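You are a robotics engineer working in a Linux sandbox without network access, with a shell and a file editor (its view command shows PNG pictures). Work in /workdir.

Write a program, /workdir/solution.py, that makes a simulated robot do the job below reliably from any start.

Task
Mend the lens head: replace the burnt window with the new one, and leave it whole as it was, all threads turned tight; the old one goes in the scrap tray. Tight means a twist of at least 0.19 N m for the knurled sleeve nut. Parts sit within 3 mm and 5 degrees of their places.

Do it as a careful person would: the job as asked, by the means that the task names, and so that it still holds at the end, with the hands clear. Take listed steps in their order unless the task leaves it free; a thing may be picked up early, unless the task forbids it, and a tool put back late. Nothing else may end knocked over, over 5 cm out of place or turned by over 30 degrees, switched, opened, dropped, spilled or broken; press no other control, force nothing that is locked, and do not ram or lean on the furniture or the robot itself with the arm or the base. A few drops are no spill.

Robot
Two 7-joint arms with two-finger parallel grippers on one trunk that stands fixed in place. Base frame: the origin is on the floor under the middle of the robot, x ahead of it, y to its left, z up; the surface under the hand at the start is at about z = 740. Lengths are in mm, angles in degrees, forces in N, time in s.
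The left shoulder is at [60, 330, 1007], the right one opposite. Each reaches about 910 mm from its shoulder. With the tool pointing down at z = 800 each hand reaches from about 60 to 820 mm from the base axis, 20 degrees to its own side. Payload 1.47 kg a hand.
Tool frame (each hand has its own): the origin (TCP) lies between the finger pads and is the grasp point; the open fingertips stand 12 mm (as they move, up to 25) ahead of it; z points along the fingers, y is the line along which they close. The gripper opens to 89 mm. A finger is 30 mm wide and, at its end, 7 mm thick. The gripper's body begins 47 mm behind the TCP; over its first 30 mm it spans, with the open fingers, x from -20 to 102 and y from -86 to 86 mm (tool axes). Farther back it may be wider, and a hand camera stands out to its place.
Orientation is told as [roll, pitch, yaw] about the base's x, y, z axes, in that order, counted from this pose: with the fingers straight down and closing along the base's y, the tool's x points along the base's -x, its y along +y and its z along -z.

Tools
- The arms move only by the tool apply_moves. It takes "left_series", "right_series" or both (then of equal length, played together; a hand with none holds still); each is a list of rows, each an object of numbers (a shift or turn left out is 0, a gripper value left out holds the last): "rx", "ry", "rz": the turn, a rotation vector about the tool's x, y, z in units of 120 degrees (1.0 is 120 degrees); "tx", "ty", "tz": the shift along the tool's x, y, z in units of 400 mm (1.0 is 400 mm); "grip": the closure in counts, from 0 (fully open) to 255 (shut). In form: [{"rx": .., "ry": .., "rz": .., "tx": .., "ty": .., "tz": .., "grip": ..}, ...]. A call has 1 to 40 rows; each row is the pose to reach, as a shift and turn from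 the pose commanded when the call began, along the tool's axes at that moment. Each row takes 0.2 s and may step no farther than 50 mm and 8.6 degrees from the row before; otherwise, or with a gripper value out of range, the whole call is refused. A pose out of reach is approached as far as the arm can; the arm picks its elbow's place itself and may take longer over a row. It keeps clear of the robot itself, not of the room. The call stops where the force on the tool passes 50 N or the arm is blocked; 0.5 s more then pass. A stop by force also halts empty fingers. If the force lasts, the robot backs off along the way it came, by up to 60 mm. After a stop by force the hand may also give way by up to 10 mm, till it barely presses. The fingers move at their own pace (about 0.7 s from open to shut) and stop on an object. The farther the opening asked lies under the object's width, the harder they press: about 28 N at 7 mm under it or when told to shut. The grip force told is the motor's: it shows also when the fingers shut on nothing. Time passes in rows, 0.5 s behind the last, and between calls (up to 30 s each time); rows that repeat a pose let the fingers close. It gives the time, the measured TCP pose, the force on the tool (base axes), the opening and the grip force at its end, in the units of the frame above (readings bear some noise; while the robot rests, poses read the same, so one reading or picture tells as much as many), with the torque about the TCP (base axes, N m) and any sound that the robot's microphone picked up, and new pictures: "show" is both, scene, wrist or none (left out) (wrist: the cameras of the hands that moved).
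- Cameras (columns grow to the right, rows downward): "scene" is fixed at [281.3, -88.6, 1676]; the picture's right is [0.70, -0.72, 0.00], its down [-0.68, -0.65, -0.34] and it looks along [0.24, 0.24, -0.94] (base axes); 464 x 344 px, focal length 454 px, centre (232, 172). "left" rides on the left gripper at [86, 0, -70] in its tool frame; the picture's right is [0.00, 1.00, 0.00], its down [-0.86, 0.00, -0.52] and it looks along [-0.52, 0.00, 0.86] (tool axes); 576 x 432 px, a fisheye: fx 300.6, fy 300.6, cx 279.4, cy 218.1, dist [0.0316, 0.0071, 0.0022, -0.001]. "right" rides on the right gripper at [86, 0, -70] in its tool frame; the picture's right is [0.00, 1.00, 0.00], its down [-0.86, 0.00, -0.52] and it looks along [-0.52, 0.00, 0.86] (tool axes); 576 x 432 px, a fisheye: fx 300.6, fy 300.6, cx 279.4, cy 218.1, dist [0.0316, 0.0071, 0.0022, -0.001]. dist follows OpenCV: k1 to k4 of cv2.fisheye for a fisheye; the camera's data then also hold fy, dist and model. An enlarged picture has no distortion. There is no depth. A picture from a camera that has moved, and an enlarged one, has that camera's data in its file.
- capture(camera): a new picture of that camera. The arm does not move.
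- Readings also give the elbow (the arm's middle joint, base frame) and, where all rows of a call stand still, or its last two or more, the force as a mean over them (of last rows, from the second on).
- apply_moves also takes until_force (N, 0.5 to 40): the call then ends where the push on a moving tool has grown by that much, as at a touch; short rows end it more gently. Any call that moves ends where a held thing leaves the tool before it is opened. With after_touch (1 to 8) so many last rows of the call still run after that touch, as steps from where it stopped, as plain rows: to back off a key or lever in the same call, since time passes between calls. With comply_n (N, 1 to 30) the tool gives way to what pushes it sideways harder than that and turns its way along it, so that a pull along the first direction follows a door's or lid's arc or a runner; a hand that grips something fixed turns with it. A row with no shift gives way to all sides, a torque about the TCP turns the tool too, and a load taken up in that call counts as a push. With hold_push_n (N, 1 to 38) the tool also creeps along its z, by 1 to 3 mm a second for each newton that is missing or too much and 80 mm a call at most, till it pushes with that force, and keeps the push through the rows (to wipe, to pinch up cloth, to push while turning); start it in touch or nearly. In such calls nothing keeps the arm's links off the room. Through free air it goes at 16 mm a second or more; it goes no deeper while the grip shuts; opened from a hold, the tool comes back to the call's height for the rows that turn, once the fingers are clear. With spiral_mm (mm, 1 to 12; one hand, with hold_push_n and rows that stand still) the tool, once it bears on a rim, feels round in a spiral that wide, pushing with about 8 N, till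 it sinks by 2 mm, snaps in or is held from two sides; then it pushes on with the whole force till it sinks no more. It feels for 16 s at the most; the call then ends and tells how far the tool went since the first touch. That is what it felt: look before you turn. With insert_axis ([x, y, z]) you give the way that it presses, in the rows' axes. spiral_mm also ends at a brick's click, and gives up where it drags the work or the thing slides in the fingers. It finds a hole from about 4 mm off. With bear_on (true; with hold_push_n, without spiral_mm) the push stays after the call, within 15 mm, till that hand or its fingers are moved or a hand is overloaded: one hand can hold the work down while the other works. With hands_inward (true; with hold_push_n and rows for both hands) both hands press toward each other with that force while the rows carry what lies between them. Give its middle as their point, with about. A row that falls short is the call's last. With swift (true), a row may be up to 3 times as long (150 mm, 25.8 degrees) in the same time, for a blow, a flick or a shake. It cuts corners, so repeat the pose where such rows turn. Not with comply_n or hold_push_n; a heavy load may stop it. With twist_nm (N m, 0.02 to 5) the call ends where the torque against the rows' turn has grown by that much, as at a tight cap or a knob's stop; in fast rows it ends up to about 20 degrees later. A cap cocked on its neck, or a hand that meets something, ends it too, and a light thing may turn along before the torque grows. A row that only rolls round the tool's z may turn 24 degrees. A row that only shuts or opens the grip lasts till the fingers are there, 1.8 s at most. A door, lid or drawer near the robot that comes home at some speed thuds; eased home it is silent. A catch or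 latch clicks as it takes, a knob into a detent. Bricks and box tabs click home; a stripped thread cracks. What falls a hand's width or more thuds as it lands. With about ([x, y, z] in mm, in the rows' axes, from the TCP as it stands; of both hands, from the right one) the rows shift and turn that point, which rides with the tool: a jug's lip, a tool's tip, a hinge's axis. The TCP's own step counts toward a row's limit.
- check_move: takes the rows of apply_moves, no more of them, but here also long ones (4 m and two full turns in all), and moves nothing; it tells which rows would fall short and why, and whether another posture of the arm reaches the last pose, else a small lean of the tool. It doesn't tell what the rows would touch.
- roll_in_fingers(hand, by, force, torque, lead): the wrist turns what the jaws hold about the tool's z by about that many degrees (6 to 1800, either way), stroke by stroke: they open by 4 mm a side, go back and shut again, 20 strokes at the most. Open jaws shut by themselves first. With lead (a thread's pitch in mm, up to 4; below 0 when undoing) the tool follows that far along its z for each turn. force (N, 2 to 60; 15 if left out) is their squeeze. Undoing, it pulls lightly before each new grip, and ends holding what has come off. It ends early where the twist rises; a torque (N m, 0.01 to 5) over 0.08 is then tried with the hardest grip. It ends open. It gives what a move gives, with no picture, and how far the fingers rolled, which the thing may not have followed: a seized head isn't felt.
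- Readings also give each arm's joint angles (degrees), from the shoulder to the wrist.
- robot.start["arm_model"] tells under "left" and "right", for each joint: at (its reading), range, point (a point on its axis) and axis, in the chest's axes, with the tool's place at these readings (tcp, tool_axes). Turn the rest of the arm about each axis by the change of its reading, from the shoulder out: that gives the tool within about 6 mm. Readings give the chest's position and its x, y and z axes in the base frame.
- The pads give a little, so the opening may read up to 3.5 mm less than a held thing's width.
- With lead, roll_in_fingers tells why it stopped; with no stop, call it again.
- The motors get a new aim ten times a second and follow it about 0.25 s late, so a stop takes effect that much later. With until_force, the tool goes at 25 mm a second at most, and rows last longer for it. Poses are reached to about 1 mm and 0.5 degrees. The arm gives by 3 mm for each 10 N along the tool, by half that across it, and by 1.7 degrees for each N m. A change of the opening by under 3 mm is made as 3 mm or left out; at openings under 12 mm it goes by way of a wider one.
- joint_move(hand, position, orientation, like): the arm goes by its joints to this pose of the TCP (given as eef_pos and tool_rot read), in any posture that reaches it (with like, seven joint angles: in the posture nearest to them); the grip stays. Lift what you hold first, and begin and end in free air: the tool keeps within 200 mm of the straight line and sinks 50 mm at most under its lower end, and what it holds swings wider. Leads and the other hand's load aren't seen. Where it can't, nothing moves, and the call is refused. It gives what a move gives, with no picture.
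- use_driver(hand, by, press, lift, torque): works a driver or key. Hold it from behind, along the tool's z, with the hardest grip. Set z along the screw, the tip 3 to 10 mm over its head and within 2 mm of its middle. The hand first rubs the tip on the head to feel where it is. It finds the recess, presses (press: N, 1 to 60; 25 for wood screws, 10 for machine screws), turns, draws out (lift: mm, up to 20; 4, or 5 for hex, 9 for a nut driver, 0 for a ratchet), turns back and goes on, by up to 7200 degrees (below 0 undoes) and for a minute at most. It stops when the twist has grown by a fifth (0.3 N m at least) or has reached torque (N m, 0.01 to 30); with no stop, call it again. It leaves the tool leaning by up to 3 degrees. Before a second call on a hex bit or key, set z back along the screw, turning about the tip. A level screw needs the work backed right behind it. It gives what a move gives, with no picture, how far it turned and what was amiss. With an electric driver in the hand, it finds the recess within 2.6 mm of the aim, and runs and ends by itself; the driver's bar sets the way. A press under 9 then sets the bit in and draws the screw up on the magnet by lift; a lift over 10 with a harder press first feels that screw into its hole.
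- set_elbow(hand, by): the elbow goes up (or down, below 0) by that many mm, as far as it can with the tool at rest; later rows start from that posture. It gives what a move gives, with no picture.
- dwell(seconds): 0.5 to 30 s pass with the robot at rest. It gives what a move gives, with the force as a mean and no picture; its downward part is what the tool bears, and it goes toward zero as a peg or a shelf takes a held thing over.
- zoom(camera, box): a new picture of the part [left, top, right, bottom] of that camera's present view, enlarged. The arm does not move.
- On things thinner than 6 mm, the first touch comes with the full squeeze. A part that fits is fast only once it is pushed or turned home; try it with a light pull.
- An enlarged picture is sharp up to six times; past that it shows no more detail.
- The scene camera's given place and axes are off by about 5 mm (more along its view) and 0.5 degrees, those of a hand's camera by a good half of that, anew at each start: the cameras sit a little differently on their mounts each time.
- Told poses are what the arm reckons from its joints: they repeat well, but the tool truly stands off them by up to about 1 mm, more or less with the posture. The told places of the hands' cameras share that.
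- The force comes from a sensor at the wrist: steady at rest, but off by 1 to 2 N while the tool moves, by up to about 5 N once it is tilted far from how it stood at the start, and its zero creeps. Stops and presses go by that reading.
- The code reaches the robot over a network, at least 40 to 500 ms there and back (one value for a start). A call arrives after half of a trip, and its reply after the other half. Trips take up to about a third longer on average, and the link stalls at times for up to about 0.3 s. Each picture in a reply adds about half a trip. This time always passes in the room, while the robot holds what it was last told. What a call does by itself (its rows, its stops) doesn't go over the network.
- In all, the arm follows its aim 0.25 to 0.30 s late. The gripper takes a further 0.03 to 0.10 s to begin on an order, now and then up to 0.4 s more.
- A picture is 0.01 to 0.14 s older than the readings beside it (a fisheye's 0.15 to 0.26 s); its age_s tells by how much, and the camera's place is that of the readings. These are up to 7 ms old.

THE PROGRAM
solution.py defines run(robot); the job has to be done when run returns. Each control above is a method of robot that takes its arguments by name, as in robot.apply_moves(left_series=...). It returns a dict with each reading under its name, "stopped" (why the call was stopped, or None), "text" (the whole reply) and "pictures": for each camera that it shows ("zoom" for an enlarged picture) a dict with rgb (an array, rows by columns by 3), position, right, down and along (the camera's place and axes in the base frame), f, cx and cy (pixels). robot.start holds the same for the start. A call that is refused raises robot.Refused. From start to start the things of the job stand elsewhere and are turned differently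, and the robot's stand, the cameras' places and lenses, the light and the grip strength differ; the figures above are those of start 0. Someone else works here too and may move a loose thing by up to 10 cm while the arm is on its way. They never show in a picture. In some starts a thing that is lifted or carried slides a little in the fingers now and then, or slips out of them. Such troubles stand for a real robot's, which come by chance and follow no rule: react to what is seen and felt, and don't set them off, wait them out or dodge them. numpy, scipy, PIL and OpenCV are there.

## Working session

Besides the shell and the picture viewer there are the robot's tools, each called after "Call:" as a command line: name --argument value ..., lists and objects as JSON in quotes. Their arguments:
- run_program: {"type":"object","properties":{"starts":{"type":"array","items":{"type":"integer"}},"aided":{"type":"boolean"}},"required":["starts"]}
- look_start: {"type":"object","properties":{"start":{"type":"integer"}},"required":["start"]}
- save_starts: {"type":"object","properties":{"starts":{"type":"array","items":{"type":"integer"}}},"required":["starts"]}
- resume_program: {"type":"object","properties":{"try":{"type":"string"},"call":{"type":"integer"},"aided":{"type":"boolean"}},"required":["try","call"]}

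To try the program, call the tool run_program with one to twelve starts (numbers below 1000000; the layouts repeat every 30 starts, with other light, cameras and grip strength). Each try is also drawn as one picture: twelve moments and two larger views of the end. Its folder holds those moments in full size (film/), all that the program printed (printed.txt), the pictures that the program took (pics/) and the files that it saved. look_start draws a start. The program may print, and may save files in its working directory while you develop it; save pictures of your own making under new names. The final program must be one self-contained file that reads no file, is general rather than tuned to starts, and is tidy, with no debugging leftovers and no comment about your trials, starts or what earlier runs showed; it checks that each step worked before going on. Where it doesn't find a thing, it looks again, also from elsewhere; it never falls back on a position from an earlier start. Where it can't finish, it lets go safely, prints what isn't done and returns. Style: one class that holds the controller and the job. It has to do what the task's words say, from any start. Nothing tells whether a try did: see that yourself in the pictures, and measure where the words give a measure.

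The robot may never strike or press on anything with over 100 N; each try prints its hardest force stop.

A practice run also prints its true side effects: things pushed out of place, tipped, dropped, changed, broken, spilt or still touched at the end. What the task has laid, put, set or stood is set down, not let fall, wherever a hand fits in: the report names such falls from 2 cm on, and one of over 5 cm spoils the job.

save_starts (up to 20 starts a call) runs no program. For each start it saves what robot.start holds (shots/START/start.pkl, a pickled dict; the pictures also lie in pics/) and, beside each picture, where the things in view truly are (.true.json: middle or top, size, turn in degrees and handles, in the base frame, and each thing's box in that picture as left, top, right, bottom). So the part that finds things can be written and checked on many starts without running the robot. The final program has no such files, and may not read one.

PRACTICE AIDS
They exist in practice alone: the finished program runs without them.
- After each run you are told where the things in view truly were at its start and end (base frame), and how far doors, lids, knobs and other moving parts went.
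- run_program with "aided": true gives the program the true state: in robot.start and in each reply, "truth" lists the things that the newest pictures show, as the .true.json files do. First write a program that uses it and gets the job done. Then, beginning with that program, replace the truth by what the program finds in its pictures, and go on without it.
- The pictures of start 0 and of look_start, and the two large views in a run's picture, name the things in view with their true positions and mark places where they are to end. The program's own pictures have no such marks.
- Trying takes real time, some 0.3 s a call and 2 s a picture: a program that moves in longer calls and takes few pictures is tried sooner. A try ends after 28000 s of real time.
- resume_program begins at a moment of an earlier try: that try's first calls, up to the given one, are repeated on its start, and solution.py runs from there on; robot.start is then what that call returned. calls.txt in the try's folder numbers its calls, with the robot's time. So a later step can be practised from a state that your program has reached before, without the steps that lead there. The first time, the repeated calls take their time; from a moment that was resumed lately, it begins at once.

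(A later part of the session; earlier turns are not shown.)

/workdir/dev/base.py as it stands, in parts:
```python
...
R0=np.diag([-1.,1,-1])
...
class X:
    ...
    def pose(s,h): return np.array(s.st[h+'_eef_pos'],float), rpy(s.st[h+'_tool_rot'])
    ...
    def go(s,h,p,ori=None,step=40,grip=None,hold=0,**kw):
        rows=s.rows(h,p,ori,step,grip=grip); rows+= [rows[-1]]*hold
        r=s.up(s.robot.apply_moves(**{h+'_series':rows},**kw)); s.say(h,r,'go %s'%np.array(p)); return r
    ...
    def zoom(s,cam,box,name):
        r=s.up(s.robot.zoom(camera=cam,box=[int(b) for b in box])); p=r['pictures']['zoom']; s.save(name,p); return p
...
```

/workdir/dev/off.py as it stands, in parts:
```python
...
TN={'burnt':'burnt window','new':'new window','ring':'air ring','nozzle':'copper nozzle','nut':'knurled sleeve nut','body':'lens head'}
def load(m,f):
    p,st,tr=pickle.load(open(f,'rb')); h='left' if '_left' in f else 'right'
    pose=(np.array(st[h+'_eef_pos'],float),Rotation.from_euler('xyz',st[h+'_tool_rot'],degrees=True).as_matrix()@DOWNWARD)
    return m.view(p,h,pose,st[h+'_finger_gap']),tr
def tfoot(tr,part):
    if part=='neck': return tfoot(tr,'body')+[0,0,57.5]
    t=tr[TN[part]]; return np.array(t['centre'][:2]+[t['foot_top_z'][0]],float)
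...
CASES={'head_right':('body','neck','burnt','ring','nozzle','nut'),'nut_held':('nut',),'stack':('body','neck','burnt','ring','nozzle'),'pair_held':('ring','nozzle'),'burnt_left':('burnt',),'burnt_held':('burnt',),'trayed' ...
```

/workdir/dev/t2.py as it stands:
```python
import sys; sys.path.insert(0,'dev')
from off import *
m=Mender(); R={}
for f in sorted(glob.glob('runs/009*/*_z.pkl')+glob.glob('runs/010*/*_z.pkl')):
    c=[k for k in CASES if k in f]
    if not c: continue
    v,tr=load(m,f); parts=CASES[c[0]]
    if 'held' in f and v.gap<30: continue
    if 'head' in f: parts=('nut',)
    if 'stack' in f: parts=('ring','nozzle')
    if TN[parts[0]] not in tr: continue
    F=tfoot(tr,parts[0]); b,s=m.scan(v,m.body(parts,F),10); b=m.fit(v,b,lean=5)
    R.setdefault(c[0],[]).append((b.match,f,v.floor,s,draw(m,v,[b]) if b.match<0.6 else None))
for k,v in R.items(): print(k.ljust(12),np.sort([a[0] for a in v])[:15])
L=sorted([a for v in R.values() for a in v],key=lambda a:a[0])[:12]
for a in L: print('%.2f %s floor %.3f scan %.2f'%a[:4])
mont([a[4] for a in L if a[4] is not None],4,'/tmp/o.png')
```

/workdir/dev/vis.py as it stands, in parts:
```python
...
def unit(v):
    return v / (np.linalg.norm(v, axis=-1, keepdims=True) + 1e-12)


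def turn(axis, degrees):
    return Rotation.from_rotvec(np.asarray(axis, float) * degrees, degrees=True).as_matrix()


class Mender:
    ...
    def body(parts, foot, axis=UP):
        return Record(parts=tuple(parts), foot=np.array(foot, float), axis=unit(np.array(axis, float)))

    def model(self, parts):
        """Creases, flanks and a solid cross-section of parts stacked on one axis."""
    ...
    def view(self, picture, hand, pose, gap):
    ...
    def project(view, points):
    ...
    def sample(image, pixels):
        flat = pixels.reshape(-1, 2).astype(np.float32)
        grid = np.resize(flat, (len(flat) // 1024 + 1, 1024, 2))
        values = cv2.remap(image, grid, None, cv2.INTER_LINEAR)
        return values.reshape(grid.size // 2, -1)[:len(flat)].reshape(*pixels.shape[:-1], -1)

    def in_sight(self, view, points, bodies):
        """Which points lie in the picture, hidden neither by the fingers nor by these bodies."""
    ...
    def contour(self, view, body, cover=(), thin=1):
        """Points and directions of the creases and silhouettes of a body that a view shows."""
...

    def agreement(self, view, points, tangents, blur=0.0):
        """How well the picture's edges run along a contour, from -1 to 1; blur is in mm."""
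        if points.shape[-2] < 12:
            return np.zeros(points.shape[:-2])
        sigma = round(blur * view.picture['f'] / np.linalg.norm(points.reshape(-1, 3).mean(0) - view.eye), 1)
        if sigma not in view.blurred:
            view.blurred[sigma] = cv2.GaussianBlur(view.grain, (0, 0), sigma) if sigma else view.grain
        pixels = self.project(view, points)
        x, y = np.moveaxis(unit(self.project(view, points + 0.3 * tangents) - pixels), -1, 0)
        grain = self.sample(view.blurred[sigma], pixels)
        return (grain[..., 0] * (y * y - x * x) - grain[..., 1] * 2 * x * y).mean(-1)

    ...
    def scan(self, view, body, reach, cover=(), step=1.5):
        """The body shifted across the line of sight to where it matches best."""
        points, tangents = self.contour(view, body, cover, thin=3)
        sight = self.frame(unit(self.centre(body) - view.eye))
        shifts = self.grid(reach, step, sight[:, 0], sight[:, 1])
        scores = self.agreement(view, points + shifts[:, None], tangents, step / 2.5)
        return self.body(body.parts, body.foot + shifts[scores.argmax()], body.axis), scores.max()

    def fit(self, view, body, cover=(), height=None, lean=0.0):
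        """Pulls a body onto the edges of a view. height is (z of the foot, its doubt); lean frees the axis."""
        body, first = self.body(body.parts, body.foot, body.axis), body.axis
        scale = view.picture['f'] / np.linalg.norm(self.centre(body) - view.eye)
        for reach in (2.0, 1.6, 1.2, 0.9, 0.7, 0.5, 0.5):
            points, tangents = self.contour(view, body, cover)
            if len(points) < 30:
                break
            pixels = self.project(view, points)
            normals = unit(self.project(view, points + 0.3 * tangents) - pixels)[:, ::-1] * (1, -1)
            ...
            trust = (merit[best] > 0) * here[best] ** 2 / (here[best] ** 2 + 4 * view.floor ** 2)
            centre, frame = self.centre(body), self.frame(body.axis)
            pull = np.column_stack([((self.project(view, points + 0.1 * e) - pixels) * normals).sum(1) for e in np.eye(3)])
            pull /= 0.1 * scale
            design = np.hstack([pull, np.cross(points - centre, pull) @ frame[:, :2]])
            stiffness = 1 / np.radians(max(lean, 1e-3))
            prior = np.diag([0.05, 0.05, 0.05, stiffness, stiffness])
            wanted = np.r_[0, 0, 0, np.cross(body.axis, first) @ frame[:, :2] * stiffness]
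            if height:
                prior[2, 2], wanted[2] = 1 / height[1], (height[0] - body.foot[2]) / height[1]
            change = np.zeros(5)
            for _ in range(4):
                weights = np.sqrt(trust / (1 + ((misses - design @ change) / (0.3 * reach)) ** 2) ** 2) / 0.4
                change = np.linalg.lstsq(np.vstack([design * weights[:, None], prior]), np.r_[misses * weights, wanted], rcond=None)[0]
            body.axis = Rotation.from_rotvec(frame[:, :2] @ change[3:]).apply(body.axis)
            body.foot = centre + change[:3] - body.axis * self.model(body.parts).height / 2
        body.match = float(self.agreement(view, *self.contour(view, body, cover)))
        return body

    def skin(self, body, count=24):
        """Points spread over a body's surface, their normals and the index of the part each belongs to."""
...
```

View /tmp/o.png

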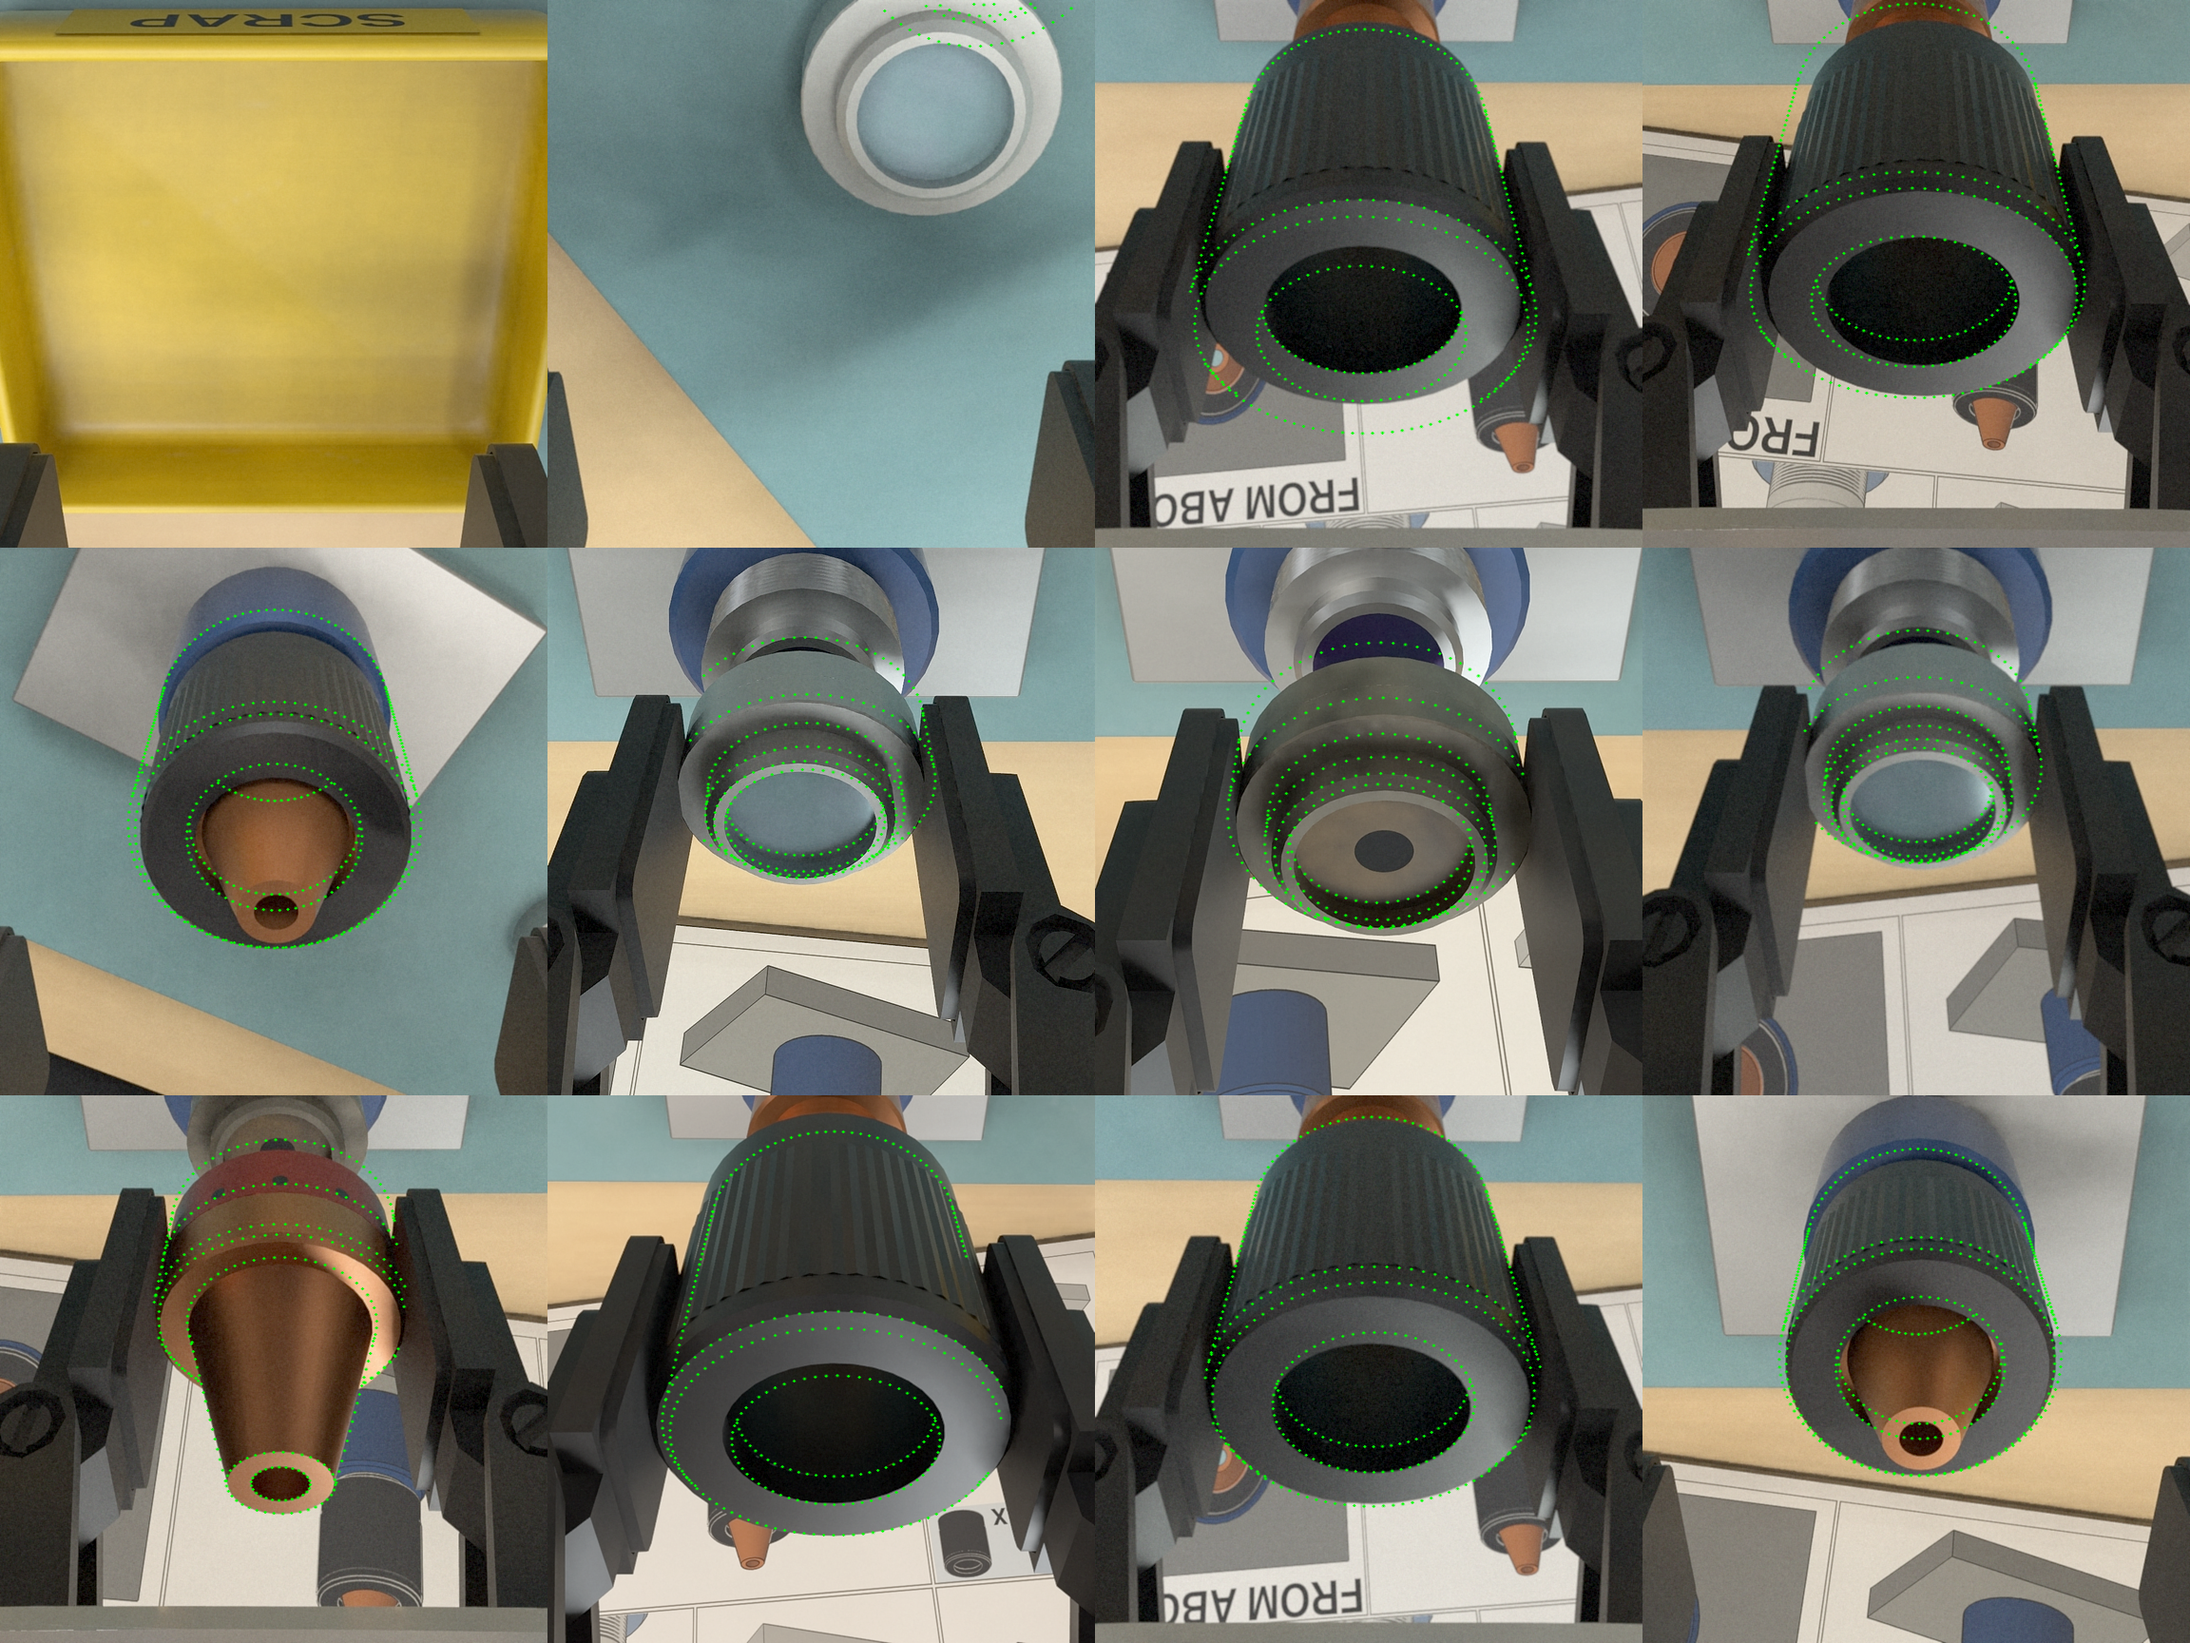

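```bash
cd /workdir; python - <<'E'
s=open('dev/vis.py').read()
a=s.index('    def agreement('); b=s.index('    def fit(')
s=s[:a]+'''    def agreement(self, view, points, tangents, shifts=np.zeros((1, 3)), blur=0.0):
        """How well the picture's edges run along a contour at each of these shifts, from -1 to 1; blur is in mm."""
        if len(points) < 12:
            return np.zeros(len(shifts))
        sigma = round(2 * blur * view.picture['f'] / np.linalg.norm(points.mean(0) - view.eye)) / 2
        if sigma not in view.blurred:
            view.blurred[sigma] = cv2.GaussianBlur(view.grain, (0, 0), sigma) if sigma else view.grain
        x, y = unit(self.project(view, points + 0.3 * tangents) - self.project(view, points)).T
        grain = self.sample(view.blurred[sigma], self.project(view, points + shifts[:, None]))
        return (grain[..., 0] * (y * y - x * x) - grain[..., 1] * 2 * x * y).mean(1)

    @staticmethod
    def grid(reaches, steps):
        ticks = [np.arange(-(reach // step), reach // step + 1) * step for reach, step in zip(reaches, steps)]
        return np.stack(np.meshgrid(*ticks), -1).reshape(-1, len(ticks))

    def match(self, view, body, reach, depth, lean=0.0, cover=()):
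        """The best fit of a body near its supposed pose: within reach across the view, depth along it, and lean degrees."""
        centre, half = self.centre(body), self.model(body.parts).height / 2
        sight, frame = self.frame(unit(centre - view.eye)), self.frame(body.axis)
        step, seeds = max(1.0, reach / 10), []
        for tilt in self.grid((lean, lean), (9, 9)):
            axis = turn(frame[:, :2] @ tilt, 1) @ body.axis
            points, tangents = self.contour(view, self.body(body.parts, centre - half * axis, axis), cover, thin=3)
            shifts = self.grid((reach, reach, depth), (step, step, 3 * step)) @ sight.T
            scores = self.agreement(view, points, tangents, shifts, 0.35 * step)
            for _ in range(3):
                best = shifts[scores.argmax()]
                seeds.append((scores.max(), self.body(body.parts, centre + best - half * axis, axis)))
                scores[np.linalg.norm((shifts - best) @ sight / (1, 1, 3), axis=1) < 1.5 * step] = -1
        seeds.sort(key=lambda seed: -seed[0])
        found = max((self.fit(view, seed, cover, lean) for _, seed in seeds[:4]), key=lambda fit: fit.match)
        return max(found, self.fit(view, found, cover, lean), key=lambda fit: fit.match)

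'''+s[b:]
s=s.replace("def fit(self, view, body, cover=(), height=None, lean=0.0):\n        \"\"\"Pulls a body onto the edges of a view. height is (z of the foot, its doubt); lean frees the axis.\"\"\"","def fit(self, view, body, cover=(), lean=0.0):\n        \"\"\"Pulls a body onto the edges of a view; its axis may lean by about so many degrees.\"\"\"")
s=s.replace("""            if height:
                prior[2, 2], wanted[2] = 1 / height[1], (height[0] - body.foot[2]) / height[1]
""","")
s=s.replace("body.match = float(self.agreement(view, *self.contour(view, body, cover)))","body.match = float(self.agreement(view, *self.contour(view, body, cover))[0])")
open('dev/vis.py','w').write(s)
s=open('dev/t2.py').read()
s=s.replace("b,s=m.scan(v,m.body(parts,F),10); b=m.fit(v,b,lean=5)","t0=time.time(); b=m.match(v,m.body(parts,F),10,10,lean=3,cover=[m.body(('nozzle',),F+[0,0,35])] if 'head' in f else []); s=time.time()-t0").replace('b.match<0.6','b.match<0.66')
open('dev/t2.py','w').write(s)
E
time python dev/t2.py
```

```text
head_right   [0.79 0.8  0.81 0.81 0.81 0.82 0.84 0.84 0.84 0.84 0.84 0.85 0.85 0.85 0.85]
nut_held     [0.68 0.7  0.7  0.72 0.73 0.73 0.75 0.76 0.76 0.77 0.77 0.77 0.77 0.77 0.78]
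stack        [0.82 0.83 0.86 0.86 0.88 0.89 0.9  0.9  0.9  0.9  0.91 0.91 0.91 0.91 0.92]
pair_held    [0.73 0.77 0.77 0.81 0.82 0.83 0.84 0.85 0.85 0.85 0.85 0.85 0.86 0.87 0.88]
burnt_left   [0.83 0.85 0.85 0.85 0.86 0.86 0.86 0.86 0.87 0.87 0.87 0.88 0.88 0.88 0.89]
burnt_held   [0.72 0.73 0.73 0.73 0.73 0.74 0.75 0.76 0.76 0.77 0.77 0.78 0.79 0.8  0.83]
trayed       [0.   0.8  0.82 0.83 0.84 0.85 0.85 0.85 0.86 0.86 0.87 0.88 0.88 0.89 0.89]
new_right    [0.18 0.72 0.74 0.76 0.78 0.79 0.79 0.8  0.81 0.82 0.83 0.84 0.84 0.84 0.88]
new_held     [0.66 0.68 0.69 0.71 0.75 0.76 0.76 0.77 0.78 0.79 0.79 0.8  0.82]
new_on       [0.76 0.77 0.79 0.82 0.83 0.83 0.84 0.84 0.84 0.85 0.85 0.85 0.86]
air_right    [0.83 0.84 0.87 0.89 0.9  0.9  0.91 0.91 0.91 0.91 0.91 0.93 0.93]
air_held     [0.78 0.8  0.81 0.84 0.84 0.85 0.85 0.85 0.86 0.87 0.87 0.87 0.88]
air_on       [0.84 0.87 0.87 0.89 0.9  0.9  0.9  0.9  0.9  0.91 0.92 0.92 0.93]
nut_right    [0.7  0.74 0.75 0.77 0.8  0.8  0.81 0.81 0.81 0.82 0.83 0.84 0.85]
0.00 runs/010_start7/10_trayed_left_z.pkl floor 0.025 scan 0.01
0.18 runs/009_start3/11_new_right_z.pkl floor 0.027 scan 0.05
0.66 runs/009_start6/12_new_held_right_z.pkl floor 0.049 scan 0.13
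0.68 runs/009_start6/18_nut_held_right_z.pkl floor 0.057 scan 0.11
0.68 runs/009_start3/12_new_held_right_z.pkl floor 0.043 scan 0.12
0.69 runs/010_start0/12_new_held_right_z.pkl floor 0.032 scan 0.10
0.70 runs/009_start6/04_nut_held_right_z.pkl floor 0.056 scan 0.13
0.70 runs/010_start5/04_nut_held_right_z.pkl floor 0.059 scan 0.12
0.70 runs/009_start6/17_nut_right_z.pkl floor 0.034 scan 0.12
0.71 runs/010_start30/12_new_held_right_z.pkl floor 0.043 scan 0.12
0.72 runs/010_start5/11_new_right_z.pkl floor 0.029 scan 0.11
0.72 runs/009_start3/04_nut_held_right_z.pkl floor 0.052 scan 0.12
real	0m39.139s
user	0m38.760s
sys	0m0.910s
```

```bash
cd /workdir; cat > dev/t3.py <<'E'
import sys; sys.path.insert(0,'dev')
from off import *
m=Mender(); R={}
def hsv(rgb): 
    h=cv2.cvtColor((rgb[None]/255.).astype(np.float32),cv2.COLOR_RGB2HSV)[0]; return h
for f in sorted(glob.glob('runs/009*/*_z.pkl')+glob.glob('runs/010*/*_z.pkl')):
    c=[k for k in CASES if k in f]
    if not c: continue
    v,tr=load(m,f); parts=CASES[c[0]]
    if 'held' in f and v.gap<30: continue
    if c[0]=='burnt_left': parts=('body','neck','burnt')
    if TN[parts[0]] not in tr: continue
    F=tfoot(tr,parts[0]); b=m.match(v,m.body(parts,F),10,10)
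    if b.match<0.6: continue
    P,N,r,idx=m.skin(b); ok=((v.eye-P)*N).sum(1)>0.25*np.linalg.norm(v.eye-P,axis=1); ok[ok]=m.in_sight(v,P[ok],[b])
    col=m.sample(cv2.blur(v.picture['rgb'],(3,3)).astype(np.float32),m.project(v,P))
    for i,p in enumerate(parts):
        for zone,z in (('',np.ones(len(r),bool)),('glass',(r>5)&(r<10.5))):
            if zone and p not in('new','burnt'): continue
            s=ok&(idx==i)&z
            if s.sum()>15: R.setdefault((p+zone,'held' in f),[]).append(np.median(col[s],0))
for f in sorted(glob.glob('runs/0*/survey.pkl')):
    v,tr=load(m,f); H=tfoot(tr,'body')
    for n,d in dict(teal=[-100,-100,0],teal2=[-120,0,0],wood=[120,0,-12],wood2=[0,-380,-12],plate=[-30,50,15],yellow=[10,245,4]).items():
        R.setdefault((n,False),[]).append(np.median(m.sample(v.picture['rgb'].astype(np.float32),m.project(v,H+d+np.c_[m.grid((8,8),(2,2)),np.zeros(81)])),0))
for k,a in sorted(R.items()):
    a=np.array(a); h=hsv(a); hue=(h[:,0]+60)%360-60; q=lambda x:np.percentile(x,[0,50,100])
    print(str(k).ljust(22),len(a),'hue',q(hue).round(0),'sat',q(h[:,1]),'val',q(h[:,2]),'r/g',q(np.log(a[:,0]/a[:,1])),'b/g',q(np.log(a[:,2]/a[:,1])))
E
time python dev/t3.py
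```

```text
('body', False)        75 hue [215. 218. 223.] sat [0.25 0.38 0.54] val [0.22 0.31 0.41] r/g [-0.35 -0.2  -0.1 ] b/g [0.18 0.28 0.43]
('burnt', False)       44 hue [ 35.  49. 146.] sat [0.05 0.16 0.32] val [0.16 0.24 0.4 ] r/g [-0.1   0.03  0.14] b/g [-0.25 -0.15 -0.05]
('burnt', True)        15 hue [43. 66. 99.] sat [0.08 0.13 0.19] val [0.17 0.2  0.24] r/g [-0.06 -0.01  0.06] b/g [-0.18 -0.13 -0.09]
('burntglass', False)  29 hue [30. 34. 37.] sat [0.29 0.35 0.41] val [0.26 0.37 0.51] r/g [0.13 0.17 0.22] b/g [-0.33 -0.26 -0.21]
('burntglass', True)   15 hue [30. 34. 42.] sat [0.23 0.29 0.36] val [0.25 0.29 0.34] r/g [0.09 0.13 0.19] b/g [-0.25 -0.21 -0.17]
('neck', False)        30 hue [ 23. 164. 226.] sat [0.02 0.04 0.09] val [0.29 0.36 0.46] r/g [-0.07 -0.03  0.02] b/g [-0.07 -0.01  0.04]
('new', False)         27 hue [142. 185. 196.] sat [0.08 0.15 0.28] val [0.34 0.4  0.52] r/g [-0.25 -0.15 -0.08] b/g [-0.05  0.01  0.08]
('new', True)          13 hue [170. 181. 186.] sat [0.14 0.18 0.21] val [0.31 0.36 0.42] r/g [-0.23 -0.19 -0.15] b/g [-0.02  0.    0.02]
('newglass', False)    27 hue [180. 192. 198.] sat [0.14 0.21 0.29] val [0.36 0.44 0.53] r/g [-0.25 -0.2  -0.13] b/g [-0.    0.04  0.09]
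('newglass', True)     13 hue [189. 193. 199.] sat [0.18 0.23 0.29] val [0.34 0.41 0.46] r/g [-0.26 -0.21 -0.14] b/g [0.03 0.06 0.09]
('nozzle', False)      86 hue [21. 25. 29.] sat [0.61 0.68 0.76] val [0.19 0.33 0.43] r/g [0.38 0.51 0.68] b/g [-0.78 -0.63 -0.55]
('nozzle', True)       28 hue [21. 23. 24.] sat [0.65 0.68 0.71] val [0.23 0.28 0.31] r/g [0.49 0.55 0.59] b/g [-0.65 -0.59 -0.53]
('nut', False)         58 hue [ 46. 147. 191.] sat [0.02 0.1  0.18] val [0.09 0.16 0.22] r/g [-0.19 -0.09  0.02] b/g [-0.16 -0.03  0.02]
('nut', True)          27 hue [102. 151. 171.] sat [0.08 0.11 0.16] val [0.11 0.13 0.16] r/g [-0.18 -0.12 -0.07] b/g [-0.1  -0.06 -0.02]
('plate', False)       15 hue [ 36.  85. 172.] sat [0.01 0.03 0.08] val [0.49 0.61 0.69] r/g [-0.04 -0.01  0.03] b/g [-0.06 -0.02 -0.01]
('ring', False)        41 hue [2. 4. 7.] sat [0.45 0.53 0.67] val [0.13 0.28 0.35] r/g [0.57 0.67 0.9 ] b/g [-0.22 -0.08 -0.03]
('ring', True)         28 hue [4. 5. 9.] sat [0.51 0.55 0.61] val [0.25 0.29 0.33] r/g [0.63 0.71 0.8 ] b/g [-0.18 -0.1  -0.08]
('teal', False)        15 hue [173. 181. 187.] sat [0.21 0.26 0.3 ] val [0.35 0.47 0.56] r/g [-0.33 -0.29 -0.24] b/g [-0.03  0.    0.03]
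('teal2', False)       15 hue [175. 182. 186.] sat [0.23 0.27 0.31] val [0.37 0.51 0.58] r/g [-0.34 -0.3  -0.26] b/g [-0.02  0.01  0.03]
('wood', False)        15 hue [33. 35. 38.] sat [0.37 0.41 0.45] val [0.67 0.83 0.95] r/g [0.15 0.18 0.23] b/g [-0.39 -0.34 -0.32]
('wood2', False)       15 hue [33. 35. 37.] sat [0.4  0.43 0.48] val [0.68 0.83 0.94] r/g [0.17 0.2  0.24] b/g [-0.42 -0.37 -0.34]
('yellow', False)      15 hue [45. 47. 49.] sat [0.8  0.81 0.84] val [0.7  0.87 1.  ] r/g [0.16 0.2  0.23] b/g [-1.61 -1.47 -1.42]
real	0m55.933s
user	0m55.196s
sys	0m1.218s
```

```bash
cd /workdir; cp solution.py dev/old_aided_solution.py; cat dev/base.py > solution.py; cat >> solution.py <<'E'
def run(robot):
    x=X(robot); out=open('log.txt','w')
    def P(*a): print(*a,file=out); out.flush()
    x.say=lambda *a:None
    x.go('left',[330,380,1060],[0,0,0]); P(x.pose('left')[0],x.st['left_joint angles'])
    x.go('right',[330,-380,1060],[0,0,0]); P(x.pose('right')[0],x.st['right_joint angles'])
    x.go('right',[400,-100,930],[0,0,0])
    for box in ([100,100,300,300],[-50,100,150,300],[400,300,700,600],[200,200,240,240],[50,10,470,430]):
        try:
            r=robot.zoom(camera='right',box=box); p=r['pictures']['zoom']; P(box,p['rgb'].shape,p['f'],p['cx'],p['cy'],r['text'][:200])
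        except robot.Refused as e: P(box,'refused',e)
    p0,R=x.pose('right')
    def row(p,R1,extra=0):
        d=R.T@(np.array(p,float)-p0)/400; rv=Rot.from_matrix(R.T@R1).as_rotvec(degrees=True)/120
        return dict(tx=d[0],ty=d[1],tz=d[2],rx=rv[0],ry=rv[1],rz=rv[2])
    r=robot.check_move(right_series=[row([450,-100,800],R)]); P({k:v for k,v in r.items()})
    r=robot.check_move(right_series=[row([450,-100,800],R),row([850,100,800],R)]); P({k:v for k,v in r.items()})
    r=robot.check_move(right_series=[dict(rz=-90/120)]); P({k:v for k,v in r.items()})
    r=robot.check_move(right_series=[dict(rz=270/120)]); P({k:v for k,v in r.items()})
    for spot in ([310,-100],[460,-200],[460,60]):
      for pitch in (-25,65):
        res=[]
        for yaw in range(0,-331,-30):
            Rv=Rot.from_euler('z',yaw,degrees=True).as_matrix()@R0; Rp=Rv@Rot.from_euler('y',pitch,degrees=True).as_matrix()
            rows=[dict(rz=-yaw/120),row(spot+[930],Rv),row(spot+[930],Rp),row(spot+[775],Rp)]
            rows[1].update(rx=0,ry=0,rz=-yaw/120)
            r=robot.check_move(right_series=[{k:float(v) for k,v in a.items()} for a in rows]); res.append((yaw,r['text'][:150]))
        P(spot,pitch,'x tool z',Rp[2,0]); [P('   ',a) for a in res]
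E
```

```text
(no output)
```

Call:
run_program --starts '[1]' --aided true

```text
start 1: the program ran to its end; ended at 10 s after 84 calls; force stops 0; side effects: none; picture: runs/011_start1/film.png
truly, at the start (base frame, mm): new window middle [482.0, -236.0, 761.0], turned 150.0 degrees; copper nozzle middle [467.0, 30.0, 868.0], turned -90.0 degrees; knurled sleeve nut middle [467.0, 30.0, 840.0], turned -90.0 degrees; scrap tray top [477.0, 275.0, 756.0], turned -90.0 degrees; scrap tray middle [477.0, 275.0, 766.0], turned -90.0 degrees; lens head middle [467.0, 30.0, 791.0], turned -90.0 degrees; teal kit board middle [432.0, 30.0, 746.0], turned -90.0 degrees
truly, at the end (base frame, mm): new window middle [482.0, -236.0, 761.0], turned 150.0 degrees; copper nozzle middle [467.0, 30.0, 868.0], turned -90.0 degrees; knurled sleeve nut middle [467.0, 30.0, 840.0], turned -90.0 degrees; scrap tray top [477.0, 275.0, 756.0], turned -90.0 degrees; lens head middle [467.0, 30.0, 791.0], turned -90.0 degrees; teal kit board middle [432.0, 30.0, 746.0], turned -90.0 degrees; scrap tray middle [477.0, 275.0, 766.0], turned -90.0 degrees; lens head leaflet middle [756.0, 63.0, 873.0], turned -86.0 degrees
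```

```bash
cd /workdir; cut -c1-520 runs/011_start1/log.txt | head -16; tail -n +12 runs/011_start1/log.txt | cut -c1-130 | awk '{k=$0; sub(/^ *\(-?[0-9]+, /,"",k); if(k!=p) print; p=k}'
```

```text
[ 329.4  379.4 1059.4] [63.7, -65.5, -39.4, 132.9, -36.5, 103.3, -144.9]
[ 329.9 -380.6 1060.1] [39.3, -51.1, -31.4, 134.8, -23.7, 91.4, -162.6]
[100, 100, 300, 300] (576, 576, 3) 739.7 522.6 343.8 2.46 times; it has an f, cx and cy of its own
[-50, 100, 150, 300] refused -50 is not a number from 0 to 576
[400, 300, 700, 600] refused 700 is not a number from 0 to 576
[200, 200, 240, 240] (576, 576, 3) 2148.7 719.8 273.9 7.15 times; it has an f, cx and cy of its own
[50, 10, 470, 430] (576, 576, 3) 276.7 324.6 284.0 0.92 times; it has an f, cx and cy of its own
{'stopped': None, 'text': 'every row is in reach', 'every row is in reach': '', 'truth': [{'name': 'new window', 'centre': [482.0, -236.0, 761.0], 'size': [41.0, 41.0, 19.0], 'yaw': 150.0, 'tilt': 0, 'foot_top_z': [752.0, 771.0]}, {'name': 'copper nozzle', 'centre': [467.0, 30.0, 868.0], 'size': [41.0, 41.0, 36.0], 'yaw': -90.0, 'tilt': 0, 'foot_top_z': [850.0, 886.0]}, {'name': 'knurled sleeve nut', 'centre': [467.0, 30.0, 840.0], 'size': [54.0, 54.0, 51.0], 'yaw': -90.0, 'tilt': 0, 'foot_top_z': [815.0, 866.0]}, 
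{'stopped': None, 'text': 'right hand would fall short: row 2 (row 2: the arm is stretched; short by 178.0 mm and 0.0 degrees; no clear posture reaches the last pose from here)', 'right hand would fall short': 'row 2 (row 2: the arm is stretched; short by 178.0 mm and 0.0 degrees; no clear posture reaches the last pose from here)', 'truth': [{'name': 'new window', 'centre': [482.0, -236.0, 761.0], 'size': [41.0, 41.0, 19.0], 'yaw': 150.0, 'tilt': 0, 'foot_top_z': [752.0, 771.0]}, {'name': 'copper nozzle', 'centre':
{'stopped': None, 'text': 'every row is in reach', 'every row is in reach': '', 'truth': [{'name': 'new window', 'centre': [482.0, -236.0, 761.0], 'size': [41.0, 41.0, 19.0], 'yaw': 150.0, 'tilt': 0, 'foot_top_z': [752.0, 771.0]}, {'name': 'copper nozzle', 'centre': [467.0, 30.0, 868.0], 'size': [41.0, 41.0, 36.0], 'yaw': -90.0, 'tilt': 0, 'foot_top_z': [850.0, 886.0]}, {'name': 'knurled sleeve nut', 'centre': [467.0, 30.0, 840.0], 'size': [54.0, 54.0, 51.0], 'yaw': -90.0, 'tilt': 0, 'foot_top_z': [815.0, 866.0]}, 
{'stopped': None, 'text': 'every row is in reach', 'every row is in reach': '', 'truth': [{'name': 'new window', 'centre': [482.0, -236.0, 761.0], 'size': [41.0, 41.0, 19.0], 'yaw': 150.0, 'tilt': 0, 'foot_top_z': [752.0, 771.0]}, {'name': 'copper nozzle', 'centre': [467.0, 30.0, 868.0], 'size': [41.0, 41.0, 36.0], 'yaw': -90.0, 'tilt': 0, 'foot_top_z': [850.0, 886.0]}, {'name': 'knurled sleeve nut', 'centre': [467.0, 30.0, 840.0], 'size': [54.0, 54.0, 51.0], 'yaw': -90.0, 'tilt': 0, 'foot_top_z': [815.0, 866.0]}, 
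[310, -100] -25 x tool z -0.42261826174069944
    (0, 'every row is in reach')
    (-30, 'every row is in reach')
    (-60, 'every row is in reach')
    (-90, 'every row is in reach')
[310, -100] -25 x tool z -0.42261826174069944
    (0, 'every row is in reach')
    (-210, 'right hand would fall short: row 3, 4 (row 3: joint 2, 7 at its end (1 is at the shoulder); short by 2.0 mm and 60.0 d
    (-240, 'right hand would fall short: row 3, 4 (row 3: joint 2, 7 at its end (1 is at the shoulder); short by 2.0 mm and 32.0 d
    (-270, 'right hand would fall short: row 4 (row 4: joint 2, 7 at its end (1 is at the shoulder); short by 152.0 mm and 3.0 deg
    (-300, 'every row is in reach')
[310, -100] 65 x tool z 0.90630778703665
    (0, 'every row is in reach')
    (-150, 'right hand would fall short: row 4 (row 4: joint 7 at its end (1 is at the shoulder); short by 18.0 mm and 0.0 degrees
    (-180, 'right hand would fall short: row 3, 4 (row 3: joint 7 at its end (1 is at the shoulder); short by 2.0 mm and 45.0 degr
    (-210, "right hand would fall short: row 3, 4 (row 3: the arm would meet the robot's body; short by 0.0 mm and 22.0 degrees; a
    (-240, 'every row is in reach')
[460, -200] -25 x tool z -0.42261826174069944
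    (0, 'every row is in reach')
    (-210, 'right hand would fall short: row 3, 4 (row 3: joint 2, 7 at its end (1 is at the shoulder); short by 1.0 mm and 85.0 d
    (-240, 'right hand would fall short: row 3, 4 (row 3: joint 2, 7 at its end (1 is at the shoulder); short by 1.0 mm and 57.0 d
    (-270, 'right hand would fall short: row 3, 4 (row 3: joint 2, 7 at its end (1 is at the shoulder); short by 2.0 mm and 28.0 d
    (-300, 'right hand would fall short: row 4 (row 4: joint 2, 7 at its end (1 is at the shoulder); short by 117.0 mm and 1.0 deg
    (-330, 'every row is in reach')
[460, -200] 65 x tool z 0.90630778703665
    (0, 'every row is in reach')
    (-180, 'right hand would fall short: row 3, 4 (row 3: joint 7 at its end (1 is at the shoulder); short by 1.0 mm and 69.0 degr
    (-210, 'right hand would fall short: row 3, 4 (row 3: joint 7 at its end (1 is at the shoulder); short by 0.0 mm and 56.0 degr
    (-240, 'right hand would fall short: row 3, 4 (row 3: joint 7 at its end (1 is at the shoulder); short by 1.0 mm and 35.0 degr
    (-270, "right hand would fall short: row 3, 4 (row 3: the arm would meet the robot's body; short by 0.0 mm and 14.0 degrees; a
    (-300, 'every row is in reach')
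[460, 60] -25 x tool z -0.42261826174069944
    (0, 'every row is in reach')
    (-210, 'right hand would fall short: row 3, 4 (row 3: joint 7 at its end (1 is at the shoulder); short by 0.0 mm and 70.0 degr
    (-240, 'right hand would fall short: row 3, 4 (row 3: joint 7 at its end (1 is at the shoulder); short by 0.0 mm and 40.0 degr
    (-270, 'right hand would fall short: row 3, 4 (row 3: joint 7 at its end (1 is at the shoulder); short by 1.0 mm and 9.0 degre
    (-300, 'every row is in reach')
[460, 60] 65 x tool z 0.90630778703665
    (0, 'right hand would fall short: row 3, 4 (row 3: the arm is stretched; short by 1.0 mm and 19.0 degrees; no clear posture re
    (-30, 'every row is in reach')
    (-180, 'right hand would fall short: row 3 (row 3: the arm is stretched; short by 2.0 mm and 221.0 degrees; another posture of
    (-210, 'right hand would fall short: row 3 (row 3: the arm is stretched; short by 4.0 mm and 206.0 degrees; another posture of
    (-240, 'right hand would fall short: row 3, 4 (row 3: the arm is stretched; short by 2.0 mm and 182.0 degrees; another posture
    (-270, 'right hand would fall short: row 3, 4 (row 3: the arm is stretched; short by 1.0 mm and 149.0 degrees; no clear postur
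    (-300, 'right hand would fall short: row 3, 4 (row 3: the arm is stretched; short by 1.0 mm and 111.0 degrees; no clear postur
    (-330, 'right hand would fall short: row 3, 4 (row 3: joint 3 at its end (1 is at the shoulder); short by 2.0 mm and 67.0 degr
```

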